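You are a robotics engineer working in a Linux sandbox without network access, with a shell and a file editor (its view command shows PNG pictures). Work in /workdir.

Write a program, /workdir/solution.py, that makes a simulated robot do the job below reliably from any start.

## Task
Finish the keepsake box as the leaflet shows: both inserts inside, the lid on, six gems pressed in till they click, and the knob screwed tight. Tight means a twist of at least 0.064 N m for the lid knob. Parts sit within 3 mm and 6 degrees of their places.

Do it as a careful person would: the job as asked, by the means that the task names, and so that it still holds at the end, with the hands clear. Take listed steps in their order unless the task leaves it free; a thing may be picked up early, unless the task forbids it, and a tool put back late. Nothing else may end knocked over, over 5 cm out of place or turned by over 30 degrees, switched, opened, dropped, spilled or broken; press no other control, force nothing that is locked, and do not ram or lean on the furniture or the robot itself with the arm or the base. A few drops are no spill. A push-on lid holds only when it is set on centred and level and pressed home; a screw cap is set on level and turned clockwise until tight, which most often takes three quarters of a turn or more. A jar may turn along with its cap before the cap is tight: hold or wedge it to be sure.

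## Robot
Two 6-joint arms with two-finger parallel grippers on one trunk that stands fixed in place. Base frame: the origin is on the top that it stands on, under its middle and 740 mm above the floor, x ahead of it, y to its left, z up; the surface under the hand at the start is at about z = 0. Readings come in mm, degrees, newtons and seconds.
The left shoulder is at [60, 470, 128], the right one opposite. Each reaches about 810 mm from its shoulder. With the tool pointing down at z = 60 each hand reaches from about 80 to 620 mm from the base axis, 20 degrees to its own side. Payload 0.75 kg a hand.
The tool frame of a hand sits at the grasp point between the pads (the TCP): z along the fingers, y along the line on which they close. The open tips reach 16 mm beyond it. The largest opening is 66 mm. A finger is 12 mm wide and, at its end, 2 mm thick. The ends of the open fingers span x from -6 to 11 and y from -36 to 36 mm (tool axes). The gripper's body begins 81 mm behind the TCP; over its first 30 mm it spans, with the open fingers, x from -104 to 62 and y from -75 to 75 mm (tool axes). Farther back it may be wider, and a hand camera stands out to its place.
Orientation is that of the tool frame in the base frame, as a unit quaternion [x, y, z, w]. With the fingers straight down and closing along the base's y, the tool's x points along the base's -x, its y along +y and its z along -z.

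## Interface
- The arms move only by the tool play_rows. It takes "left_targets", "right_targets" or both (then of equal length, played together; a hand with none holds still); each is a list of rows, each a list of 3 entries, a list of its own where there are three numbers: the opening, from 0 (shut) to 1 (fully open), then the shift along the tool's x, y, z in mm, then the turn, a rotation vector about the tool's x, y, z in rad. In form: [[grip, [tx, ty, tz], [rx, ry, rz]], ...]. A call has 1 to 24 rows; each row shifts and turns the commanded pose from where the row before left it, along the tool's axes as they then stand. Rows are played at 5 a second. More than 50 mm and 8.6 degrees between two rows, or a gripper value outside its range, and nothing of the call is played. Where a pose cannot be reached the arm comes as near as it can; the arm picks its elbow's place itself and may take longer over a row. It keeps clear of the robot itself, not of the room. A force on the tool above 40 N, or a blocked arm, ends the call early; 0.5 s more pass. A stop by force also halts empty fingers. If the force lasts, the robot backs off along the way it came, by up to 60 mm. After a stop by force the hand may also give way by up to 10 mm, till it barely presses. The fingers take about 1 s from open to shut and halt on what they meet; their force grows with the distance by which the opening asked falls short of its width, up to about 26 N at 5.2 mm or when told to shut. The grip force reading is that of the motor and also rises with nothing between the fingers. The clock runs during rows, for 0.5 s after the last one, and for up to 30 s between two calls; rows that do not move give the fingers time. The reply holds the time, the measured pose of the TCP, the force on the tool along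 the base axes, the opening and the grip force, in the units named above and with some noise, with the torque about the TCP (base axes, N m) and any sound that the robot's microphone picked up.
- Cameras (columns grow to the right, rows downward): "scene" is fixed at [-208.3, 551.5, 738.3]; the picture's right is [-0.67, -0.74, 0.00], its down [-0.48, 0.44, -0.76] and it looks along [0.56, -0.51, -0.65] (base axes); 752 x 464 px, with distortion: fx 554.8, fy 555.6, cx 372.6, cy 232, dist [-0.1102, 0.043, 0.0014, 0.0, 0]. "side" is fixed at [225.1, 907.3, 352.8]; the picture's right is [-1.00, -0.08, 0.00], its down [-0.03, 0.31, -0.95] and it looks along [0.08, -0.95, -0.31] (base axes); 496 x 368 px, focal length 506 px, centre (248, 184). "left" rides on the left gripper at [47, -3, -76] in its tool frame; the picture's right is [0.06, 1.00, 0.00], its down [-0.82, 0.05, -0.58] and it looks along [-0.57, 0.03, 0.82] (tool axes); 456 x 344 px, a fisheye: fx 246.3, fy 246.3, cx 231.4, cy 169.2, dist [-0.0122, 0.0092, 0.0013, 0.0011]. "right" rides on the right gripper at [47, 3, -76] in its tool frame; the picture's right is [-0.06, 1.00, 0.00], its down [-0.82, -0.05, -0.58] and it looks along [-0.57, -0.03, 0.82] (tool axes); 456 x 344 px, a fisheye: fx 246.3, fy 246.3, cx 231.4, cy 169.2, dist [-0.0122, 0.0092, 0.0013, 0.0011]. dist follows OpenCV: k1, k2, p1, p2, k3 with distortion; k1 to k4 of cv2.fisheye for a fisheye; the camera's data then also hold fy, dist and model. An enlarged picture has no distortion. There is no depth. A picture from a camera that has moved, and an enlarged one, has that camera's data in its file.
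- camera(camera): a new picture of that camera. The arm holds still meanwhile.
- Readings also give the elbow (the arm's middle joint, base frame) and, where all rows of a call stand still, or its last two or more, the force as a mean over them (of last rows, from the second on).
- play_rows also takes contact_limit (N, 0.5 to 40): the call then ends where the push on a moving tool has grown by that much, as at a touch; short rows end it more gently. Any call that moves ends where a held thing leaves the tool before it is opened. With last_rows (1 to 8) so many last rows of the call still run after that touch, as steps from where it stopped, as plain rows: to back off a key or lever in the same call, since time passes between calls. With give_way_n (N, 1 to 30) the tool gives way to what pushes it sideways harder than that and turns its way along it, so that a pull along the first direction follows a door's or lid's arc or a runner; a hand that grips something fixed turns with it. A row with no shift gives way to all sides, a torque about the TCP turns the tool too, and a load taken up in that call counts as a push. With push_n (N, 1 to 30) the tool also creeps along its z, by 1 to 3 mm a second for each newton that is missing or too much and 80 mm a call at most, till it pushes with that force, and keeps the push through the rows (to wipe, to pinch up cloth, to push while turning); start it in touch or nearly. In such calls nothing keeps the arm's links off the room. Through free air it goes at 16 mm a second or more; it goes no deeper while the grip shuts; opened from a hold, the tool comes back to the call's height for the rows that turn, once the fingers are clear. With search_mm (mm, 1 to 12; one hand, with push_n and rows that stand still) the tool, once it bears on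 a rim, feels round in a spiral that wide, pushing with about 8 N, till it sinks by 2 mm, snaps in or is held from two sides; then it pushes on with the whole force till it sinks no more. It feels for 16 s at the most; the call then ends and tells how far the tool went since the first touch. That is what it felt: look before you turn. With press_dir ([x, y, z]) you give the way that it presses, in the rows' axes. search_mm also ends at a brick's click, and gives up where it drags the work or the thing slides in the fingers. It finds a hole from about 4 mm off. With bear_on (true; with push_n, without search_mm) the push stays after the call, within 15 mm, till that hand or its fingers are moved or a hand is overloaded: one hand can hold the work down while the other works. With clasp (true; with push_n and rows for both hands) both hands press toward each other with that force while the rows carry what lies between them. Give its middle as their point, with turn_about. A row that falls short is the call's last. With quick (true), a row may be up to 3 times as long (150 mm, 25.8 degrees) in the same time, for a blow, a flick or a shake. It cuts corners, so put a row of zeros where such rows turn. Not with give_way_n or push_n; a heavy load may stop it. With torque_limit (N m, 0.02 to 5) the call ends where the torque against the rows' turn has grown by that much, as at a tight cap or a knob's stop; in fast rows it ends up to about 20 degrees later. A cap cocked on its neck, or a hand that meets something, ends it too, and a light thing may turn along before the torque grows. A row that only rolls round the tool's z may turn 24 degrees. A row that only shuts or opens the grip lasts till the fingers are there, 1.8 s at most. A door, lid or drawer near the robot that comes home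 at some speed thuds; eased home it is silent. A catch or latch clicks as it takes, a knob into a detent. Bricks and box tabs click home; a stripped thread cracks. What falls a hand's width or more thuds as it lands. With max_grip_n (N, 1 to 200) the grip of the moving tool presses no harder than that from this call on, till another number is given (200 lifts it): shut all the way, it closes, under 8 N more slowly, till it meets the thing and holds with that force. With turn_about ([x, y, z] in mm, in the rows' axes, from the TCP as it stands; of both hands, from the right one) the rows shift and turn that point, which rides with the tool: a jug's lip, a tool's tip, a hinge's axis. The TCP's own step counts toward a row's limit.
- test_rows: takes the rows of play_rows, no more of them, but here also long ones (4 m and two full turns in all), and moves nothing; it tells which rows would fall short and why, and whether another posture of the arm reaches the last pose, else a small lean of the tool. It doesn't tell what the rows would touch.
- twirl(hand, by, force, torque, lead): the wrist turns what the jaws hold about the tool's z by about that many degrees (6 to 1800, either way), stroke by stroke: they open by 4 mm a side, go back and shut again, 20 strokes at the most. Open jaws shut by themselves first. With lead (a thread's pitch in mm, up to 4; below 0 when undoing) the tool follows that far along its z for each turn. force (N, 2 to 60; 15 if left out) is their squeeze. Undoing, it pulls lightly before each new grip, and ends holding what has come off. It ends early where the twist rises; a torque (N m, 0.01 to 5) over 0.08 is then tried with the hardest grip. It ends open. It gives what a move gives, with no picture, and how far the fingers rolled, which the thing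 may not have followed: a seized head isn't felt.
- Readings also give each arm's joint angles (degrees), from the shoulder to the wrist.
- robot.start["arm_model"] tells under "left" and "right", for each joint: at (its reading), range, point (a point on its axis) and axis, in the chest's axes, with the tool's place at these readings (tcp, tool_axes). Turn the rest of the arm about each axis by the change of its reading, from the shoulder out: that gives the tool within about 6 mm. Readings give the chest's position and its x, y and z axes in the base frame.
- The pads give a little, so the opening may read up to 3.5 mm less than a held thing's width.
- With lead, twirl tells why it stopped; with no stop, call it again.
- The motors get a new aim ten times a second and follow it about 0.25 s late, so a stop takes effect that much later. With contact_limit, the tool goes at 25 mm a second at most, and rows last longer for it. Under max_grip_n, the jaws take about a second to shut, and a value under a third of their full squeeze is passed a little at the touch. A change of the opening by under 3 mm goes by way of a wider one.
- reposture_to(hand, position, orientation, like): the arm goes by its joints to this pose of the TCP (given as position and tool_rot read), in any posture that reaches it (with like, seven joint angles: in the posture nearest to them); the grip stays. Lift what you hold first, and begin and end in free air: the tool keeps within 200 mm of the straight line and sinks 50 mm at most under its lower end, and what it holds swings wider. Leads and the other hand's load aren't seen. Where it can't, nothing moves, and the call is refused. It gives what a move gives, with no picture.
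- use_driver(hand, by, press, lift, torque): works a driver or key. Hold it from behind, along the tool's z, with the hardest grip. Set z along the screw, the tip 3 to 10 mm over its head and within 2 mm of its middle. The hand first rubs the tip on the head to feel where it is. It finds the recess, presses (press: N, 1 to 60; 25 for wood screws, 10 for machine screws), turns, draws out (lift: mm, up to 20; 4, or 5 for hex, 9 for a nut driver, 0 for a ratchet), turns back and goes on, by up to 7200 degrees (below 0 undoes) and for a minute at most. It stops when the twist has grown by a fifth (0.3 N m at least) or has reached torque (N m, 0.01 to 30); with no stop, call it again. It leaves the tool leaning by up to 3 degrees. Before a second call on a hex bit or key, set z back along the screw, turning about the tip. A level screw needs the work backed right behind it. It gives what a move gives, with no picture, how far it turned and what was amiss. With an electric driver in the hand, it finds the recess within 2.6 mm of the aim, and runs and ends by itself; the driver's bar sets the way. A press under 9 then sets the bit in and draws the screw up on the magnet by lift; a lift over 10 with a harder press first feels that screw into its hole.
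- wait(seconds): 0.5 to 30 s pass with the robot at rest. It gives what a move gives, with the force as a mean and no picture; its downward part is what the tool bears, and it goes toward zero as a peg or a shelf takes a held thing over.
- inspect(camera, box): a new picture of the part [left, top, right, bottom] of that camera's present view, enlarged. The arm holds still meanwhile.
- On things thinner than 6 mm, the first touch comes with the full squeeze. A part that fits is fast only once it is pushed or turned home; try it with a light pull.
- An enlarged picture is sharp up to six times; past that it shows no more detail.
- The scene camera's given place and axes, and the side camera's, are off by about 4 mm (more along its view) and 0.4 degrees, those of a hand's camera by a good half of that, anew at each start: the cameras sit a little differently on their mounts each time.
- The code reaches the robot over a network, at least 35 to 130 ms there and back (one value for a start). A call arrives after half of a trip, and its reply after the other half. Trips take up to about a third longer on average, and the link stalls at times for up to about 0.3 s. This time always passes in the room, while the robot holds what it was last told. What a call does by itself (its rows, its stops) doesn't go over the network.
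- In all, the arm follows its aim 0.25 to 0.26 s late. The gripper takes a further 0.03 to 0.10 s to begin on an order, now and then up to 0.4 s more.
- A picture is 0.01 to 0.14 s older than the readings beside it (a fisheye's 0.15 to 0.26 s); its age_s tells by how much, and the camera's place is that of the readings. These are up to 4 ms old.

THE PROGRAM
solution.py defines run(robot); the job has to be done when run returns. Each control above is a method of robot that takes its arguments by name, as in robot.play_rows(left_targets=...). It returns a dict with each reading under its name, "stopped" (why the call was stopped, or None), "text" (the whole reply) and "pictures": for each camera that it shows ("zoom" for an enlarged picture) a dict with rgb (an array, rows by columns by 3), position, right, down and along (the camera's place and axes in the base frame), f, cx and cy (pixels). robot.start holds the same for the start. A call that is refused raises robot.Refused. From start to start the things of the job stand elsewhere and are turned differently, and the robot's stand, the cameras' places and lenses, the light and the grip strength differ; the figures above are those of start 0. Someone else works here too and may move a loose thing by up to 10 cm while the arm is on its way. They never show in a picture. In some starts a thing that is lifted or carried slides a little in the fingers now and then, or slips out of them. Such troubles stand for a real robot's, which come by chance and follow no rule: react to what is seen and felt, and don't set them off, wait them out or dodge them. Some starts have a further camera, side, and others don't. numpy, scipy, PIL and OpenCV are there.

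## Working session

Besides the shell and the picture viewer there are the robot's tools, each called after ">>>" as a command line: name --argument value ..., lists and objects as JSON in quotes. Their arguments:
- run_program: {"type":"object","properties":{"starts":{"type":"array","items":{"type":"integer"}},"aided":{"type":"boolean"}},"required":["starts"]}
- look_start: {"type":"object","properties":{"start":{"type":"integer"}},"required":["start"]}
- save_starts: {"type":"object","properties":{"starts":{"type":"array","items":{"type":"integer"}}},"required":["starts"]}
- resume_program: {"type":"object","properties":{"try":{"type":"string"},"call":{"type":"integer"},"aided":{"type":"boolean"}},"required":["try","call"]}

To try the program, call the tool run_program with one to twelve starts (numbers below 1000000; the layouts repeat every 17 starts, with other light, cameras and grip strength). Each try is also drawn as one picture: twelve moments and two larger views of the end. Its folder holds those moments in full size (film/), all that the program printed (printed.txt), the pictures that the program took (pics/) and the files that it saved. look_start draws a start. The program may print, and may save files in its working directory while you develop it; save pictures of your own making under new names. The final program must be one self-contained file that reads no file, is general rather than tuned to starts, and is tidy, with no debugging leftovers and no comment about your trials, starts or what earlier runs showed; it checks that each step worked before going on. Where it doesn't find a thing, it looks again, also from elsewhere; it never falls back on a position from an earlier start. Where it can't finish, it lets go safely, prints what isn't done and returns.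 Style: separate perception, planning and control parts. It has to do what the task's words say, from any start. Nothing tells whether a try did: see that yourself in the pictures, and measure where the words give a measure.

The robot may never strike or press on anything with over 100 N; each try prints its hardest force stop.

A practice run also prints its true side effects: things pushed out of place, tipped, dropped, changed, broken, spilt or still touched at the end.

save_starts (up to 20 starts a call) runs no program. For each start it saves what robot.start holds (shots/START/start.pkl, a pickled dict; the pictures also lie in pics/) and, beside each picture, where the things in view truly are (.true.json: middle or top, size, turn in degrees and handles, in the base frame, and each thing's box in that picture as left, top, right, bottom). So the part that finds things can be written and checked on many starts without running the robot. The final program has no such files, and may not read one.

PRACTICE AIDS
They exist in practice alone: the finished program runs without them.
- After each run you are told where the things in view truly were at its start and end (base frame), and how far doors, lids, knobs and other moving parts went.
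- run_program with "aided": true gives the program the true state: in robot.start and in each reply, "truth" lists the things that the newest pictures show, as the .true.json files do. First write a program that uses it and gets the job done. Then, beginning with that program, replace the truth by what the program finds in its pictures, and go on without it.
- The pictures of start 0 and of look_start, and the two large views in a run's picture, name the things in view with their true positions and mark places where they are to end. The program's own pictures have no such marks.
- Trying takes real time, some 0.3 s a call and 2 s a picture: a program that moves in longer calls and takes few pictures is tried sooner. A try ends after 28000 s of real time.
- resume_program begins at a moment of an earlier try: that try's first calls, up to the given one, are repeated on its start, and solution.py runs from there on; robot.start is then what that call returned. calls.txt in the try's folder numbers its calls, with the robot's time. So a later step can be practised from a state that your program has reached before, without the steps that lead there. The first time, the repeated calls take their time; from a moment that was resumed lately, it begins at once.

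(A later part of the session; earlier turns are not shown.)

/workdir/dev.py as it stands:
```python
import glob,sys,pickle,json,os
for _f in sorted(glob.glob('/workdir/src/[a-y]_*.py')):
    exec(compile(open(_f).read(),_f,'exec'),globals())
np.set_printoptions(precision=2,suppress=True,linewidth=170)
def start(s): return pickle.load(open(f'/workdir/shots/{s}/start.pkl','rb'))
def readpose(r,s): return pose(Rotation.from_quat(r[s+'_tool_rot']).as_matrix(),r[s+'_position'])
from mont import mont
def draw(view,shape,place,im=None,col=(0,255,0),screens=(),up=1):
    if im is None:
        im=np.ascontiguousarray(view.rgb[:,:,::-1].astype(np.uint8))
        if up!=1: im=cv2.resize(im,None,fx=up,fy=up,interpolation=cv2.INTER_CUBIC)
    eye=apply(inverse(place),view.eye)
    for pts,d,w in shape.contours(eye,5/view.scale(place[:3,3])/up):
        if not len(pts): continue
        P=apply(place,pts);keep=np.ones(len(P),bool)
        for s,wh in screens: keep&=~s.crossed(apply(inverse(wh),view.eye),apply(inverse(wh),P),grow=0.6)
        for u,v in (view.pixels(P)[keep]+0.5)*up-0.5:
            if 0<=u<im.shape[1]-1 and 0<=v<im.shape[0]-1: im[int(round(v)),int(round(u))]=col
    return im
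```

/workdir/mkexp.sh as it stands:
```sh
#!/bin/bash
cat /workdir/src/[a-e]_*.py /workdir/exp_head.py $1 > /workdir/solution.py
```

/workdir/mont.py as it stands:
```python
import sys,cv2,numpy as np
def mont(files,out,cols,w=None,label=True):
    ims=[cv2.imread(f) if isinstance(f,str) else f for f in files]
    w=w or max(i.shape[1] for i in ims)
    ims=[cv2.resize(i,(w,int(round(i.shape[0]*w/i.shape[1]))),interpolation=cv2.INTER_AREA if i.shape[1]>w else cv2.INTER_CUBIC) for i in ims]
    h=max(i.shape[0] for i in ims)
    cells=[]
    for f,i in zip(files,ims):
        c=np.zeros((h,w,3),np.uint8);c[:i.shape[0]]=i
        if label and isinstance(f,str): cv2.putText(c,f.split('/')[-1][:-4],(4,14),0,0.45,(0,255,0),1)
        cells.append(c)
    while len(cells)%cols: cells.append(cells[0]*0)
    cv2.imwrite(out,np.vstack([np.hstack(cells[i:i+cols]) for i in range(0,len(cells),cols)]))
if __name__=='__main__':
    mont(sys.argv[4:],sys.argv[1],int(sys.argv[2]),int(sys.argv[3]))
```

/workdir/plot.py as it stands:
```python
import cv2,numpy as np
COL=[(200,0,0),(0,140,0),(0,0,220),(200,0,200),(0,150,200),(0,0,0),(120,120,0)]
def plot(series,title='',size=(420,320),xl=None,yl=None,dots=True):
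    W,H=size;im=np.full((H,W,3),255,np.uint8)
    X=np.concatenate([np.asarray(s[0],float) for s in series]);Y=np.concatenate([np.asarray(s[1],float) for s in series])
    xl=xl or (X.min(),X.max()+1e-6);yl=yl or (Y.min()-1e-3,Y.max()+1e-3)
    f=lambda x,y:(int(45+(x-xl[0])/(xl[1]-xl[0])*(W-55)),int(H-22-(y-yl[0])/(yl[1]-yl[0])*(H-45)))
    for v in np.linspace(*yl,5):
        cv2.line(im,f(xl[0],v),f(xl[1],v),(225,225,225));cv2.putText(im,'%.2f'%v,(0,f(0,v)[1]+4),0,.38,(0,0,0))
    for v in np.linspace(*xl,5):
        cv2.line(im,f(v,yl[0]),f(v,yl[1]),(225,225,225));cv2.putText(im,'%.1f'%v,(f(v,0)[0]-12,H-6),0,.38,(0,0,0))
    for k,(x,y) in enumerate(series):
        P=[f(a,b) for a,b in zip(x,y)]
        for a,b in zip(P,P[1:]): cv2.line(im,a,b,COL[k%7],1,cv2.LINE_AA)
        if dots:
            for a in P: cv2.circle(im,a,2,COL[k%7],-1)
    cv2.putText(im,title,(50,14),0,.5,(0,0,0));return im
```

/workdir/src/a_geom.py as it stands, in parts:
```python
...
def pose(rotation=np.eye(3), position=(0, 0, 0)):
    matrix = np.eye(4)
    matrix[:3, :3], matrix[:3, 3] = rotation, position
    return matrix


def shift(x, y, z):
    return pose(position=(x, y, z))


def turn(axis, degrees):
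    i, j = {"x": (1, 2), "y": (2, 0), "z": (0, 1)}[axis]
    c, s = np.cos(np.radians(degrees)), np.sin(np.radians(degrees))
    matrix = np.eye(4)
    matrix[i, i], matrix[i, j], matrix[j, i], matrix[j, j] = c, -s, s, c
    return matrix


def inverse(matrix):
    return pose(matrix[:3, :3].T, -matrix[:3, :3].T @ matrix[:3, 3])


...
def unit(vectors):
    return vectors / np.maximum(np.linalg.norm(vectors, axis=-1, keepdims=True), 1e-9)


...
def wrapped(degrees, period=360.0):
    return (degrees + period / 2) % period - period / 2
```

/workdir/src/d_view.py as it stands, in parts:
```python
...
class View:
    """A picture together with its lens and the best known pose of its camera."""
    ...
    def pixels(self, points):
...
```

```bash
cd /workdir
cat > src/b_kin.py <<'EOF'


class Kinematics:
    """One arm: waist, shoulder, elbow, forearm roll, wrist pitch and wrist roll, and its hand camera.

    Joint angles are those that the motors read; offsets tells by how much the true ones differ.
    """

    READINGS = [0, 1, 3, 4, 5, 6]

    def __init__(self, start, side):
        model = start["arm_model"][side]
        points = np.array(model["point"]) + np.array(start["chest position"])
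        mirror = -1.0 if side == "left" else 1.0
        self.signs = np.array([mirror, 1, 1, mirror, 1, mirror])
        limits = np.array(model["range"])[self.READINGS] * self.signs[:, None]
        self.low, self.high = limits.min(axis=1), limits.max(axis=1)
        self.shoulder = points[1]
        upper, heading = points[3] - points[1], np.radians(mirror * model["at"][0])
        outward = upper[0] * np.cos(heading) + upper[1] * np.sin(heading)
        self.crook = np.degrees(np.arctan2(outward, upper[2])) - model["at"][1]
        self.upper, self.fore = np.linalg.norm(upper), np.linalg.norm(points[5] - points[3])
        self.hand = np.linalg.norm(np.array(model["tcp"]) - np.array(model["point"][5]))
        self.offsets = np.zeros(6)
        axes = [(-0.06 * mirror, 0.9982, 0), (-0.8166, -0.0492 * mirror, -0.5751), (-0.574, -0.0343 * mirror, 0.8181)]
        self.mount = pose(Rotation.from_matrix(np.transpose(axes)).as_matrix(), (47, 2.8 * mirror, -75.6))

    def from_readings(self, angles):
        return np.array(angles)[self.READINGS] * self.signs

    def frames(self, q):
        """The frames at the waist, shoulder, elbow, forearm, wrist and TCP."""
        q = q + self.offsets
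        waist = shift(*self.shoulder) @ turn("z", q[0])
        shoulder = waist @ turn("y", q[1] + self.crook - 90)
        elbow = shoulder @ shift(self.upper, 0, 0) @ turn("y", q[2] - self.crook)
        forearm = elbow @ shift(self.fore, 0, 0) @ turn("x", q[3])
        wrist = forearm @ turn("y", q[4])
        tool = wrist @ shift(self.hand, 0, 0) @ turn("y", 90) @ turn("z", q[5])
        return waist, shoulder, elbow, forearm, wrist, tool

    def tool(self, q):
        return self.frames(q)[-1]

    def jacobian(self, q, point):
        """Motion (mm, rad) of a point that rides with the tool, for one degree of each joint."""
        frames = self.frames(q)
        axes = np.array([frame[:3, k] for frame, k in zip(frames, (2, 1, 1, 0, 1, 2))])
        arms = point - np.array([frame[:3, 3] for frame in frames])
        return np.radians(np.hstack([np.cross(axes, arms), axes])).T

    def wrist(self, tool):
        """The way from the shoulder to the wrist."""
        return tool[:3, 3] - self.hand * tool[:3, 2] - self.shoulder

    def solve(self, tool, near=None):
        """Joint angles for a tool pose (elbow up), or None if it is out of reach."""
        wrist = self.wrist(tool)
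        span = np.linalg.norm(wrist)
        bend = (span ** 2 - self.upper ** 2 - self.fore ** 2) / (2 * self.upper * self.fore)
        if abs(bend) >= 1:
            return None
        bend = np.arccos(bend)
        rise = np.arcsin(wrist[2] / span) + np.arctan2(self.fore * np.sin(bend), self.upper + self.fore * np.cos(bend))
        q = np.zeros(6)
        q[:3] = np.degrees([np.arctan2(wrist[1], wrist[0]), np.pi / 2 - rise, bend]) + [0, -self.crook, self.crook]
        forearm = turn("z", q[0]) @ turn("y", q[1] + q[2] - 90)
        local = forearm[:3, :3].T @ tool[:3, :3] @ turn("y", -90)[:3, :3]
        q[3:] = np.degrees([np.arctan2(local[1, 0], -local[2, 0]), np.arccos(np.clip(local[0, 0], -1, 1)),
                            np.arctan2(local[0, 1], local[0, 2])])
        q -= self.offsets
        if near is not None:
            q[5] = near[5] + wrapped(q[5] - near[5])
        return q

    def room(self, q):
        """Degrees left to the nearest joint limit."""
        return min((q - self.low).min(), (self.high - q).min())
EOF
cat > t16.py <<'EOF'
from dev import *
L=pickle.load(open('runs/006_start12/log.pkl','rb'))
print([(e['tag'],e['side'],list(e['r']['pictures']),e['last'][e['side']+'_grip_width']) for e in L if e.get('pic')])
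EOF
python3 t16.py
```

```text
[('grip', 'left', ['zoom'], 66.1), ('grip', 'left', ['zoom'], 50.0), ('grip', 'left', ['zoom'], 32.9), ('grip', 'left', ['zoom'], 16.0), ('grip', 'left', ['zoom'], 5.9), ('grip', 'right', ['zoom'], 66.1), ('grip', 'right', ['zoom'], 50.0), ('grip', 'right', ['zoom'], 32.9), ('grip', 'right', ['zoom'], 16.0), ('grip', 'right', ['zoom'], 5.9), ('lid', 'left', ['zoom'], 65.5), ('lid', 'left', ['zoom'], 65.5), ('lid', 'left', ['zoom'], 65.5), ('lid', 'left', ['zoom'], 65.5), ('lid', 'left', ['zoom'], 65.5), ('lid', 'left', ['zoom'], 65.5), ('lid', 'left', ['zoom'], 65.5), ('lid', 'left', ['zoom'], 65.5), ('lid', 'left', ['zoom'], 65.5), ('ring insert', 'left', ['zoom'], 65.5), ('ring insert', 'left', ['zoom'], 65.5), ('ring insert', 'left', ['zoom'], 65.5), ('ring insert', 'left', ['zoom'], 65.5), ('earring insert', 'right', ['zoom'], 66.1), ('earring insert', 'right', ['zoom'], 66.1), ('earring insert', 'right', ['zoom'], 66.1), ('earring insert', 'right', ['zoom'], 66.1), ('lid knob', 'right', ['zoom'], 66.1), ('lid knob', 'right', ['zoom'], 66.1), ('lid knob', 'right', ['zoom'], 66.1), ('lid knob', 'right', ['zoom'], 66.1), ('oval gem', 'right', ['zoom'], 66.1), ('oval gem', 'right', ['zoom'], 66.1), ('oval gem', 'right', ['zoom'], 66.1), ('oval gem', 'right', ['zoom'], 66.1), ('square gem', 'right', ['zoom'], 66.1), ('square gem', 'right', ['zoom'], 66.1), ('square gem', 'right', ['zoom'], 66.1), ('square gem', 'right', ['zoom'], 66.1), ('round gem', 'right', ['zoom'], 66.1), ('round gem', 'right', ['zoom'], 66.1), ('round gem', 'right', ['zoom'], 66.1), ('round gem', 'right', ['zoom'], 66.1)]
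```

```bash
cd /workdir; cat > exp_head.py <<'EOF'
import pickle
LOG=[]
class XArm:
    D=np.array([0.4,0.6,-0.6,0.35,0.35,0.5])
    def __init__(s,robot,side):
        s.robot=robot;s.side=side;s.k=Kinematics(robot.start,side);s.read(robot.start);s.cq=s.q.copy();s.grip=1.0
        s.M=s.k.mount;s.v0=View(robot.start['pictures'][side])
    def read(s,r):
        s.T=pose(Rotation.from_quat(r[s.side+'_tool_rot']).as_matrix(),r[s.side+'_position']);s.last=r
        s.q=s.k.solve(s.T,near=s.k.from_readings(r[s.side+'_joint angles']))
    def play(s,qs,tag='',**kw):
        rows=[];T=s.k.tool(s.cq)
        for q in qs:
            N=s.k.tool(q);d=inverse(T)@N;T=N
            rows.append([s.grip,[float(x) for x in d[:3,3]],[float(x) for x in Rotation.from_matrix(d[:3,:3]).as_rotvec()]])
        for i in range(0,len(rows),24):
            r=s.robot.play_rows(**{s.side+'_targets':rows[i:i+24]},**kw)
            if r['stopped']: break
        s.cq=np.array(qs[-1]);s.read(r)
        LOG.append(dict(tag=tag,side=s.side,cq=s.cq,q=s.q,r={k:v for k,v in r.items() if k!='pictures'}))
        if r['stopped']: s.cq=s.q.copy();print('stopped',tag,r['stopped'])
        return r
    def path(s,T,step=30):
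        q1=s.k.solve(T)
        assert q1 is not None and s.k.room(q1)>0,(T,q1)
        T0=s.k.tool(s.cq)
        n=max(1,int(np.ceil(np.linalg.norm(T[:3,3]-T0[:3,3])/step)),int(np.ceil((np.abs(q1-s.cq)[[0,3,4,5]].sum())/7)))
        qs=[]
        for t in np.arange(1,n+1)/n:
            ql=s.cq+t*(q1-s.cq);W=s.k.tool(ql);W[:3,3]=T0[:3,3]+t*(T[:3,3]-T0[:3,3])
            q=s.k.solve(W,near=ql);qs.append(ql if q is None else q)
        return qs
    def ok(s,T):
        q=s.k.solve(T);return q is not None and s.k.room(q)>8 and q[2]>32
    def goto(s,T,still=0,tag='m',**kw):
        qs=s.path(T);return s.play(qs+qs[-1:]*still,tag,**kw)
    def dither(s,q,tag='d'):
        return s.play([q+s.D*a*(-1)**n for n,a in enumerate(np.linspace(3,0,11))]+[q,q],tag)
    def pic(s,tag,box=None,cam=None,**extra):
        cam=cam or s.side
        r=s.robot.camera(camera=cam) if box is None else s.robot.inspect(camera=cam,box=[int(x) for x in box])
        LOG.append(dict(tag=tag,side=s.side,cq=s.cq,q=s.q,r=r,pic=True,last={k:v for k,v in s.last.items() if k!='pictures'},**extra))
        return r
    def zoom(s,X,tag,pad=20,cam=None,**extra):
        if cam is None: s.v0.camera=s.T@s.M;v=s.v0
        else: v=View(s.robot.start['pictures'][cam])
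        uv=v.pixels(X)
        b=[*np.clip(uv.min(0)-pad,0,v.size-10),*np.clip(uv.max(0)+pad,10,v.size)]
        return s.pic(tag,b,cam,**extra)
def down(p,yaw=0,tilt=0,roll=0):
    return shift(*p)@turn('z',yaw)@turn('y',180+tilt)@turn('x',roll)
def corners(t):
    c=np.array(t['centre']);s=np.array(t['size'])/2
    return np.array([c+turn('z',t['yaw'])[:3,:3]@(s*[a,b,d]) for a in(-1,1) for b in (-1,1) for d in (-1,1)])
def truth(r):
    T={}
    for t in r['truth']: T.setdefault(t['name'],[]).append(t)
    return T
def run(robot):
    try: main(robot)
    finally: pickle.dump((robot.start,LOG),open('log.pkl','wb'))
EOF
cat > e4.py <<'EOF'
def main(robot):
    arms=[XArm(robot,'left'),XArm(robot,'right')]
    things=list(robot.start['truth'])
    def note(r):
        for t in r['truth']:
            if not any(u['name']==t['name'] and np.allclose(u['centre'],t['centre'],atol=5) for u in things): things.append(t)
    arms[1].goto(down([260,-400,230]))
    for A,s in zip(arms,(1,-1)):
        for p,tilt in (([450,s*250,250],0),([320,s*240,290],0),([190,s*240,290],8)):
            A.goto(down(p,0,tilt),still=2);note(A.pic('survey'))
        box=[t for t in things if t['name']=='keepsake box'][0];c=np.array(box['centre'])
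        for yaw,z,off in ((0,170,[0,s*30]),(-s*60,140,[0,s*60])):
            p=np.array([c[0]+off[0],c[1]+off[1],z])
            while not A.ok(down(p,yaw)): p[:2]+=10*unit(A.k.shoulder[:2]-p[:2])
            A.goto(down(p,yaw),still=2);A.zoom(corners(box),'box',25)
        for t in things:
            c=np.array(t['centre'])
            if (c[1]>0)!=(s>0) or t['name'] not in('oval gem','square gem','round gem','lid knob','ring insert','earring insert','keepsake box lid'): continue
            small=max(t['size'])<40
            A.grip=0.55 if small else 1.0
            for k in range(2 if t['tilt']>10 and small else 1):
                cands=[y for y in (t['yaw']+90*k+(0 if small else 0),t['yaw']+90*k+180)]
                cands.sort(key=lambda y:abs(wrapped(y)))
                for y in cands:
                    p=np.array([c[0],c[1],85. if small else 110])
                    while A.k.solve(down(p,y)) is None or A.k.solve(down(p,y))[2]<33: p[:2]+=5*unit(A.k.shoulder[:2]-p[:2])
                    if A.ok(down(p,y)): break
                hi=A.T.copy()
                if hi[2,3]<115:
                    hi=shift(*(15*unit((A.k.shoulder-hi[:3,3])*[1,1,0])+[0,0,115-hi[2,3]]))@A.k.tool(A.cq);A.goto(hi)
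                A.goto(shift(*(15*unit((A.k.shoulder-p)*[1,1,0])+[0,0,25]))@down(p,y))
                A.goto(down(p,y),still=2);A.zoom(corners(t),'part',35,thing=t)
        A.grip=1.0
        A.goto(shift(*(40*unit((A.k.shoulder-A.T[:3,3])*[1,1,0])+[0,0,60]))@A.k.tool(A.cq))
        A.goto(down([280,s*200,200]))
        A.goto(down([260,s*400,230]))
    LOG.append(dict(tag='things',things=things))
EOF
./mkexp.sh e4.py
```

```text
(no output)
```

>>> run_program --starts '[23,25,26,28,30,31,33,18]' --aided true

```text
start 23: the program ran to its end; ended at 113 s after 71 calls; force stops 0; side effects: none; picture: runs/009_start23/film.png
truly, at the start (base frame, mm): ring insert middle [166.0, 253.0, 20.0], turned 69.0 degrees; earring insert middle [391.0, -307.0, 19.0], turned -73.0 degrees; keepsake box lid middle [316.0, 310.0, 20.0], turned 116.0 degrees; oval gem middle [140.0, 91.0, 8.0], turned -105.0 degrees; oval gem middle [99.0, -198.0, 6.0], turned 47.0 degrees; square gem middle [244.0, -359.0, 6.0], turned -11.0 degrees; square gem middle [333.0, -208.0, 14.0], turned -147.0 degrees; round gem middle [316.0, -103.0, 14.0], turned -60.0 degrees; round gem middle [218.0, -298.0, 14.0], turned 164.0 degrees; lid knob middle [167.0, -88.0, 22.0], turned 81.0 degrees; yellow oval gem middle [270.0, -173.0, 14.0], turned -70.0 degrees; keepsake box middle [320.0, 37.0, 28.0], turned -90.0 degrees; keepsake box project board middle [300.0, 37.0, 4.0], turned -90.0 degrees; red square gem middle [215.0, -228.0, 14.0], turned -70.0 degrees; keepsake box leaflet middle [554.0, 124.0, 133.0], turned -90.0 degrees
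truly, at the end (base frame, mm): ring insert middle [166.0, 253.0, 20.0], turned 69.0 degrees; earring insert middle [391.0, -307.0, 19.0], turned -73.0 degrees; keepsake box lid middle [316.0, 310.0, 20.0], turned 116.0 degrees; oval gem middle [140.0, 91.0, 8.0], turned -105.0 degrees; oval gem middle [99.0, -198.0, 6.0], turned 47.0 degrees; square gem middle [244.0, -359.0, 6.0], turned -11.0 degrees; square gem middle [333.0, -208.0, 14.0], turned -147.0 degrees; round gem middle [316.0, -103.0, 14.0], turned -60.0 degrees; round gem middle [218.0, -298.0, 14.0], turned 164.0 degrees; lid knob middle [167.0, -88.0, 22.0], turned 81.0 degrees; pink t-shirt middle [276.0, 576.0, 32.0], its own corners (two of the hem, then the upper outer ends) [[191.0, 562.0, 2.0], [268.0, 580.0, 1.0], [324.0, 478.0, 1.0], [219.0, 650.0, 1.0]], the middle of its top edge [366.0, 549.0, 2.0], 20% lying open; red square gem middle [215.0, -228.0, 14.0], turned -70.0 degrees; yellow oval gem middle [270.0, -173.0, 14.0], turned -70.0 degrees; keepsake box middle [320.0, 37.0, 28.0], turned -90.0 degrees; keepsake box leaflet middle [554.0, 124.0, 133.0], turned -90.0 degrees; keepsake box project board middle [300.0, 37.0, 4.0], turned -90.0 degrees

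start 25: the program ran to its end; ended at 108 s after 71 calls; force stops 0; side effects: none; picture: runs/009_start25/film.png
truly, at the start (base frame, mm): ring insert middle [403.0, 74.0, 20.0], turned -110.0 degrees; earring insert middle [152.0, -50.0, 19.0], turned -86.0 degrees; keepsake box lid middle [234.0, 360.0, 20.0], turned -88.0 degrees; oval gem middle [354.0, -190.0, 14.0], turned -77.0 degrees; oval gem middle [351.0, -62.0, 14.0], turned -154.0 degrees; square gem middle [409.0, -250.0, 14.0], turned -13.0 degrees; square gem middle [197.0, 107.0, 14.0], turned -179.0 degrees; round gem middle [208.0, -258.0, 14.0], turned 72.0 degrees; round gem middle [351.0, -299.0, 6.0], turned -11.0 degrees; lid knob middle [409.0, -81.0, 22.0], turned 69.0 degrees; yellow oval gem middle [270.0, -123.0, 14.0], turned -70.0 degrees; keepsake box middle [320.0, 87.0, 28.0], turned -90.0 degrees; red square gem middle [215.0, -178.0, 14.0], turned -70.0 degrees; keepsake box project board middle [300.0, 87.0, 4.0], turned -90.0 degrees; keepsake box leaflet middle [553.0, 87.0, 133.0], turned -89.0 degrees; pink t-shirt middle [276.0, 627.0, 32.0], its own corners (two of the hem, then the upper outer ends) [[190.0, 612.0, 2.0], [267.0, 631.0, 1.0], [324.0, 528.0, 1.0], [219.0, 700.0, 1.0]], the middle of its top edge [365.0, 599.0, 2.0], 20% lying open
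truly, at the end (base frame, mm): ring insert middle [403.0, 74.0, 20.0], turned -110.0 degrees; earring insert middle [152.0, -50.0, 19.0], turned -86.0 degrees; keepsake box lid middle [234.0, 360.0, 20.0], turned -88.0 degrees; oval gem middle [354.0, -190.0, 14.0], turned -77.0 degrees; oval gem middle [351.0, -62.0, 14.0], turned -154.0 degrees; square gem middle [409.0, -250.0, 14.0], turned -13.0 degrees; square gem middle [197.0, 107.0, 14.0], turned -179.0 degrees; round gem middle [208.0, -258.0, 14.0], turned 72.0 degrees; round gem middle [351.0, -299.0, 6.0], turned -11.0 degrees; lid knob middle [409.0, -81.0, 22.0], turned 69.0 degrees; pink t-shirt middle [276.0, 627.0, 32.0], its own corners (two of the hem, then the upper outer ends) [[190.0, 612.0, 2.0], [267.0, 631.0, 1.0], [324.0, 528.0, 1.0], [219.0, 700.0, 1.0]], the middle of its top edge [365.0, 599.0, 2.0], 20% lying open; red square gem middle [215.0, -178.0, 14.0], turned -70.0 degrees; yellow oval gem middle [270.0, -123.0, 14.0], turned -70.0 degrees; keepsake box middle [320.0, 87.0, 28.0], turned -90.0 degrees; keepsake box project board middle [300.0, 87.0, 4.0], turned -90.0 degrees; keepsake box leaflet middle [553.0, 87.0, 133.0], turned -89.0 degrees

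start 26: the program ran to its end; ended at 120 s after 75 calls; force stops 0; side effects: none; picture: runs/009_start26/film.png
truly, at the start (base frame, mm): ring insert middle [289.0, 309.0, 20.0], turned 59.0 degrees; earring insert middle [447.0, -366.0, 19.0], turned 90.0 degrees; keepsake box lid middle [402.0, 254.0, 20.0], turned 87.0 degrees; oval gem middle [268.0, -379.0, 12.0], turned 15.0 degrees; oval gem middle [268.0, -149.0, 14.0], turned -122.0 degrees; square gem middle [208.0, -247.0, 14.0], turned 27.0 degrees; square gem middle [531.0, -314.0, 6.0], turned -137.0 degrees; round gem middle [447.0, -43.0, 14.0], turned 52.0 degrees; round gem middle [153.0, -212.0, 6.0], turned 106.0 degrees; lid knob middle [313.0, -104.0, 22.0], turned 88.0 degrees; yellow oval gem middle [320.0, -223.0, 14.0], turned -70.0 degrees; red square gem middle [265.0, -278.0, 14.0], turned -70.0 degrees; keepsake box middle [370.0, -13.0, 28.0], turned -90.0 degrees; keepsake box project board middle [350.0, -13.0, 4.0], turned -90.0 degrees; keepsake box leaflet middle [605.0, -14.0, 133.0], turned -89.0 degrees
truly, at the end (base frame, mm): ring insert middle [289.0, 309.0, 20.0], turned 59.0 degrees; earring insert middle [447.0, -366.0, 19.0], turned 90.0 degrees; keepsake box lid middle [402.0, 254.0, 20.0], turned 87.0 degrees; oval gem middle [268.0, -379.0, 12.0], turned 15.0 degrees; oval gem middle [268.0, -149.0, 14.0], turned -122.0 degrees; square gem middle [208.0, -247.0, 14.0], turned 27.0 degrees; square gem middle [531.0, -314.0, 6.0], turned -137.0 degrees; round gem middle [447.0, -43.0, 14.0], turned 52.0 degrees; round gem middle [153.0, -212.0, 6.0], turned 106.0 degrees; lid knob middle [313.0, -104.0, 22.0], turned 88.0 degrees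; pink t-shirt middle [326.0, 526.0, 32.0], its own corners (two of the hem, then the upper outer ends) [[241.0, 512.0, 2.0], [318.0, 530.0, 1.0], [374.0, 428.0, 1.0], [269.0, 600.0, 1.0]], the middle of its top edge [416.0, 499.0, 2.0], 20% lying open; red square gem middle [265.0, -278.0, 14.0], turned -70.0 degrees; yellow oval gem middle [320.0, -223.0, 14.0], turned -70.0 degrees

start 28: the program ran to its end; ended at 99 s after 69 calls; force stops 0; side effects: none; picture: runs/009_start28/film.png
truly, at the start (base frame, mm): ring insert middle [278.0, 195.0, 20.0], turned -28.0 degrees; earring insert middle [289.0, -393.0, 19.0], turned 171.0 degrees; keepsake box lid middle [475.0, 248.0, 20.0], turned 177.0 degrees; oval gem middle [526.0, -394.0, 6.0], turned 155.0 degrees; oval gem middle [411.0, -211.0, 14.0], turned -35.0 degrees; square gem middle [219.0, -218.0, 14.0], turned -106.0 degrees; square gem middle [449.0, -45.0, 14.0], turned 26.0 degrees; round gem middle [332.0, -490.0, 6.0], turned -28.0 degrees; round gem middle [455.0, -208.0, 14.0], turned -33.0 degrees; lid knob middle [172.0, -231.0, 14.0], turned -162.0 degrees; keepsake box middle [370.0, -63.0, 28.0], turned -90.0 degrees; yellow oval gem middle [320.0, -273.0, 14.0], turned -70.0 degrees; keepsake box project board middle [350.0, -63.0, 4.0], turned -90.0 degrees; red square gem middle [265.0, -328.0, 14.0], turned -70.0 degrees; keepsake box leaflet middle [608.0, -48.0, 133.0], turned -89.0 degrees; pink t-shirt middle [326.0, 477.0, 32.0], its own corners (two of the hem, then the upper outer ends) [[240.0, 462.0, 2.0], [318.0, 481.0, 1.0], [374.0, 378.0, 1.0], [269.0, 550.0, 1.0]], the middle of its top edge [415.0, 449.0, 2.0], 20% lying open
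truly, at the end (base frame, mm): ring insert middle [278.0, 195.0, 20.0], turned -28.0 degrees; earring insert middle [289.0, -393.0, 19.0], turned 171.0 degrees; keepsake box lid middle [475.0, 248.0, 20.0], turned 177.0 degrees; oval gem middle [526.0, -394.0, 6.0], turned 155.0 degrees; oval gem middle [411.0, -211.0, 14.0], turned -35.0 degrees; square gem middle [219.0, -218.0, 14.0], turned -106.0 degrees; square gem middle [449.0, -45.0, 14.0], turned 26.0 degrees; round gem middle [332.0, -490.0, 6.0], turned -28.0 degrees; lid knob middle [172.0, -231.0, 14.0], turned -162.0 degrees; pink t-shirt middle [326.0, 477.0, 32.0], its own corners (two of the hem, then the upper outer ends) [[240.0, 462.0, 2.0], [318.0, 481.0, 1.0], [374.0, 378.0, 1.0], [269.0, 550.0, 1.0]], the middle of its top edge [415.0, 449.0, 2.0], 20% lying open; red square gem middle [265.0, -328.0, 14.0], turned -70.0 degrees; yellow oval gem middle [320.0, -273.0, 14.0], turned -70.0 degrees; keepsake box middle [370.0, -63.0, 28.0], turned -90.0 degrees; keepsake box project board middle [350.0, -63.0, 4.0], turned -90.0 degrees

start 30: the program ran to its end; ended at 102 s after 69 calls; force stops 0; side effects: none; picture: runs/009_start30/film.png
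truly, at the start (base frame, mm): ring insert middle [198.0, 15.0, 20.0], turned -151.0 degrees; earring insert middle [198.0, -284.0, 18.0], turned 103.0 degrees; keepsake box lid middle [214.0, 230.0, 20.0], turned 80.0 degrees; oval gem middle [417.0, 185.0, 14.0], turned -43.0 degrees; oval gem middle [421.0, -128.0, 14.0], turned 116.0 degrees; square gem middle [369.0, -170.0, 14.0], turned 6.0 degrees; square gem middle [128.0, -184.0, 6.0], turned -21.0 degrees; round gem middle [206.0, -57.0, 14.0], turned 34.0 degrees; round gem middle [444.0, -162.0, 14.0], turned -84.0 degrees; lid knob middle [307.0, -331.0, 14.0], turned 107.0 degrees; keepsake box middle [320.0, 87.0, 28.0], turned -90.0 degrees; yellow oval gem middle [270.0, -123.0, 14.0], turned -70.0 degrees; keepsake box project board middle [300.0, 87.0, 4.0], turned -90.0 degrees; red square gem middle [215.0, -178.0, 14.0], turned -70.0 degrees; keepsake box leaflet middle [559.0, 95.0, 133.0], turned -91.0 degrees
truly, at the end (base frame, mm): ring insert middle [198.0, 15.0, 20.0], turned -151.0 degrees; earring insert middle [198.0, -284.0, 18.0], turned 103.0 degrees; keepsake box lid middle [214.0, 230.0, 20.0], turned 80.0 degrees; oval gem middle [417.0, 185.0, 14.0], turned -43.0 degrees; oval gem middle [421.0, -128.0, 14.0], turned 116.0 degrees; square gem middle [369.0, -170.0, 14.0], turned 6.0 degrees; square gem middle [128.0, -184.0, 6.0], turned -21.0 degrees; round gem middle [206.0, -57.0, 14.0], turned 34.0 degrees; round gem middle [444.0, -162.0, 14.0], turned -84.0 degrees; lid knob middle [307.0, -331.0, 14.0], turned 107.0 degrees; pink t-shirt middle [276.0, 627.0, 32.0], its own corners (two of the hem, then the upper outer ends) [[190.0, 612.0, 2.0], [267.0, 631.0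, 1.0], [324.0, 528.0, 1.0], [219.0, 700.0, 1.0]], the middle of its top edge [365.0, 599.0, 2.0], 20% lying open; red square gem middle [215.0, -178.0, 14.0], turned -70.0 degrees; yellow oval gem middle [270.0, -123.0, 14.0], turned -70.0 degrees; keepsake box middle [320.0, 87.0, 28.0], turned -90.0 degrees; keepsake box project board middle [300.0, 87.0, 4.0], turned -90.0 degrees; keepsake box leaflet middle [559.0, 95.0, 133.0], turned -91.0 degrees

start 31: the program ran to its end; ended at 111 s after 69 calls; force stops 0; side effects: none; picture: runs/009_start31/film.png
truly, at the start (base frame, mm): ring insert middle [246.0, 221.0, 20.0], turned -60.0 degrees; earring insert middle [286.0, 49.0, 19.0], turned 73.0 degrees; keepsake box lid middle [332.0, 353.0, 20.0], turned 176.0 degrees; oval gem middle [455.0, -72.0, 14.0], turned 64.0 degrees; oval gem middle [301.0, -261.0, 14.0], turned -79.0 degrees; square gem middle [189.0, -337.0, 6.0], turned -107.0 degrees; square gem middle [458.0, -116.0, 14.0], turned -133.0 degrees; round gem middle [174.0, -22.0, 6.0], turned 103.0 degrees; round gem middle [416.0, -382.0, 6.0], turned 117.0 degrees; lid knob middle [224.0, -217.0, 22.0], turned -86.0 degrees; yellow oval gem middle [320.0, -173.0, 14.0], turned -70.0 degrees; keepsake box middle [370.0, 37.0, 28.0], turned -90.0 degrees; red square gem middle [265.0, -228.0, 14.0], turned -70.0 degrees; keepsake box project board middle [350.0, 37.0, 4.0], turned -90.0 degrees; keepsake box leaflet middle [600.0, 37.0, 133.0], turned -90.0 degrees
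truly, at the end (base frame, mm): ring insert middle [246.0, 221.0, 20.0], turned -60.0 degrees; earring insert middle [286.0, 49.0, 19.0], turned 73.0 degrees; keepsake box lid middle [332.0, 353.0, 20.0], turned 176.0 degrees; oval gem middle [455.0, -72.0, 14.0], turned 64.0 degrees; oval gem middle [301.0, -261.0, 14.0], turned -79.0 degrees; square gem middle [189.0, -337.0, 6.0], turned -107.0 degrees; square gem middle [458.0, -116.0, 14.0], turned -133.0 degrees; round gem middle [174.0, -22.0, 6.0], turned 103.0 degrees; round gem middle [416.0, -382.0, 6.0], turned 117.0 degrees; lid knob middle [224.0, -217.0, 22.0], turned -86.0 degrees; pink t-shirt middle [326.0, 576.0, 32.0], its own corners (two of the hem, then the upper outer ends) [[241.0, 562.0, 2.0], [318.0, 580.0, 1.0], [374.0, 478.0, 1.0], [269.0, 650.0, 1.0]], the middle of its top edge [416.0, 549.0, 2.0], 20% lying open; red square gem middle [265.0, -228.0, 14.0], turned -70.0 degrees; yellow oval gem middle [320.0, -173.0, 14.0], turned -70.0 degrees; keepsake box middle [370.0, 37.0, 28.0], turned -90.0 degrees; keepsake box project board middle [350.0, 37.0, 4.0], turned -90.0 degrees

start 33: the program ran to its end; ended at 105 s after 70 calls; force stops 0; side effects: none; picture: runs/009_start33/film.png
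truly, at the start (base frame, mm): ring insert middle [167.0, 255.0, 20.0], turned -97.0 degrees; earring insert middle [356.0, -94.0, 19.0], turned -173.0 degrees; keepsake box lid middle [233.0, 397.0, 20.0], turned -153.0 degrees; oval gem middle [265.0, 97.0, 14.0], turned 17.0 degrees; oval gem middle [457.0, -202.0, 11.0], turned -123.0 degrees; square gem middle [428.0, 1.0, 14.0], turned 113.0 degrees; square gem middle [162.0, -16.0, 14.0], turned -39.0 degrees; round gem middle [392.0, -335.0, 6.0], turned -48.0 degrees; round gem middle [367.0, -291.0, 6.0], turned 180.0 degrees; lid knob middle [488.0, -154.0, 14.0], turned 173.0 degrees; keepsake box middle [320.0, 87.0, 28.0], turned -90.0 degrees; yellow oval gem middle [270.0, -123.0, 14.0], turned -70.0 degrees; keepsake box project board middle [300.0, 87.0, 4.0], turned -90.0 degrees; red square gem middle [215.0, -178.0, 14.0], turned -70.0 degrees; keepsake box leaflet middle [553.0, 109.0, 133.0], turned -90.0 degrees
truly, at the end (base frame, mm): ring insert middle [167.0, 255.0, 20.0], turned -97.0 degrees; earring insert middle [356.0, -94.0, 19.0], turned -173.0 degrees; keepsake box lid middle [233.0, 397.0, 20.0], turned -153.0 degrees; oval gem middle [265.0, 97.0, 14.0], turned 17.0 degrees; oval gem middle [457.0, -202.0, 11.0], turned -123.0 degrees; square gem middle [428.0, 1.0, 14.0], turned 113.0 degrees; square gem middle [162.0, -16.0, 14.0], turned -39.0 degrees; round gem middle [392.0, -335.0, 6.0], turned -48.0 degrees; round gem middle [367.0, -291.0, 6.0], turned 180.0 degrees; lid knob middle [488.0, -154.0, 14.0], turned 173.0 degrees; pink t-shirt middle [276.0, 626.0, 32.0], its own corners (two of the hem, then the upper outer ends) [[191.0, 612.0, 2.0], [268.0, 630.0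, 1.0], [324.0, 528.0, 1.0], [219.0, 700.0, 1.0]], the middle of its top edge [366.0, 599.0, 2.0], 20% lying open; red square gem middle [215.0, -178.0, 14.0], turned -70.0 degrees; yellow oval gem middle [270.0, -123.0, 14.0], turned -70.0 degrees; keepsake box middle [320.0, 87.0, 28.0], turned -90.0 degrees; keepsake box project board middle [300.0, 87.0, 4.0], turned -90.0 degrees; keepsake box leaflet middle [553.0, 109.0, 133.0], turned -90.0 degrees

start 18: the program ran to its end; ended at 97 s after 65 calls; force stops 0; side effects: none; picture: runs/009_start18/film.png
truly, at the start (base frame, mm): ring insert middle [278.0, 351.0, 20.0], turned 105.0 degrees; earring insert middle [167.0, -109.0, 16.0], turned 33.0 degrees; keepsake box lid middle [499.0, 360.0, 20.0], turned -1.0 degrees; oval gem middle [435.0, 14.0, 14.0], turned -30.0 degrees; oval gem middle [465.0, -88.0, 14.0], turned -12.0 degrees; square gem middle [294.0, -3.0, 14.0], turned 54.0 degrees; square gem middle [348.0, -74.0, 14.0], turned 145.0 degrees; round gem middle [239.0, 81.0, 14.0], turned 105.0 degrees; round gem middle [484.0, -263.0, 14.0], turned 2.0 degrees; lid knob middle [227.0, -10.0, 22.0], turned -21.0 degrees; yellow oval gem middle [320.0, -123.0, 14.0], turned -70.0 degrees; red square gem middle [265.0, -178.0, 14.0], turned -70.0 degrees; keepsake box middle [370.0, 87.0, 28.0], turned -90.0 degrees; keepsake box project board middle [350.0, 87.0, 4.0], turned -90.0 degrees; keepsake box leaflet middle [600.0, 87.0, 133.0], turned -90.0 degrees
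truly, at the end (base frame, mm): ring insert middle [278.0, 351.0, 20.0], turned 105.0 degrees; earring insert middle [167.0, -109.0, 16.0], turned 33.0 degrees; keepsake box lid middle [499.0, 360.0, 20.0], turned -1.0 degrees; oval gem middle [435.0, 14.0, 14.0], turned -30.0 degrees; oval gem middle [465.0, -88.0, 14.0], turned -12.0 degrees; square gem middle [294.0, -3.0, 14.0], turned 54.0 degrees; square gem middle [348.0, -74.0, 14.0], turned 145.0 degrees; round gem middle [239.0, 81.0, 14.0], turned 105.0 degrees; round gem middle [484.0, -263.0, 14.0], turned 2.0 degrees; lid knob middle [227.0, -10.0, 22.0], turned -21.0 degrees; pink t-shirt middle [326.0, 626.0, 32.0], its own corners (two of the hem, then the upper outer ends) [[241.0, 612.0, 2.0], [318.0, 630.0, 1.0], [374.0, 528.0, 1.0], [269.0, 700.0, 1.0]], the middle of its top edge [416.0, 599.0, 2.0], 20% lying open; red square gem middle [265.0, -178.0, 14.0], turned -70.0 degrees; yellow oval gem middle [320.0, -123.0, 14.0], turned -70.0 degrees; keepsake box middle [370.0, 87.0, 28.0], turned -90.0 degrees; keepsake box project board middle [350.0, 87.0, 4.0], turned -90.0 degrees
```

```bash
cd /workdir; cat >> dev.py <<'EOF'
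S9=[23,25,26,28,30,31,33,18]
def log9(s): return pickle.load(open(f'/workdir/runs/009_start{s}/log.pkl','rb'))
def picof(e): return list(e['r']['pictures'].values())[0]
EOF
python3 -c "
from dev import *
ims=[]
for s in (25,26,31):
    st,L=log9(s)
    E=[e for e in L if e.get('pic') and e['tag']=='survey']
    ims+=[picof(e)['rgb'][:,:,::-1].copy() for e in E]
mont([ims[i+k] for k in (0,1,2) for i in (3,0,9,6)]+[ims[15],ims[12],ims[17],ims[14]],'v/a.png',4,456)"
```

```text
(no output)
```

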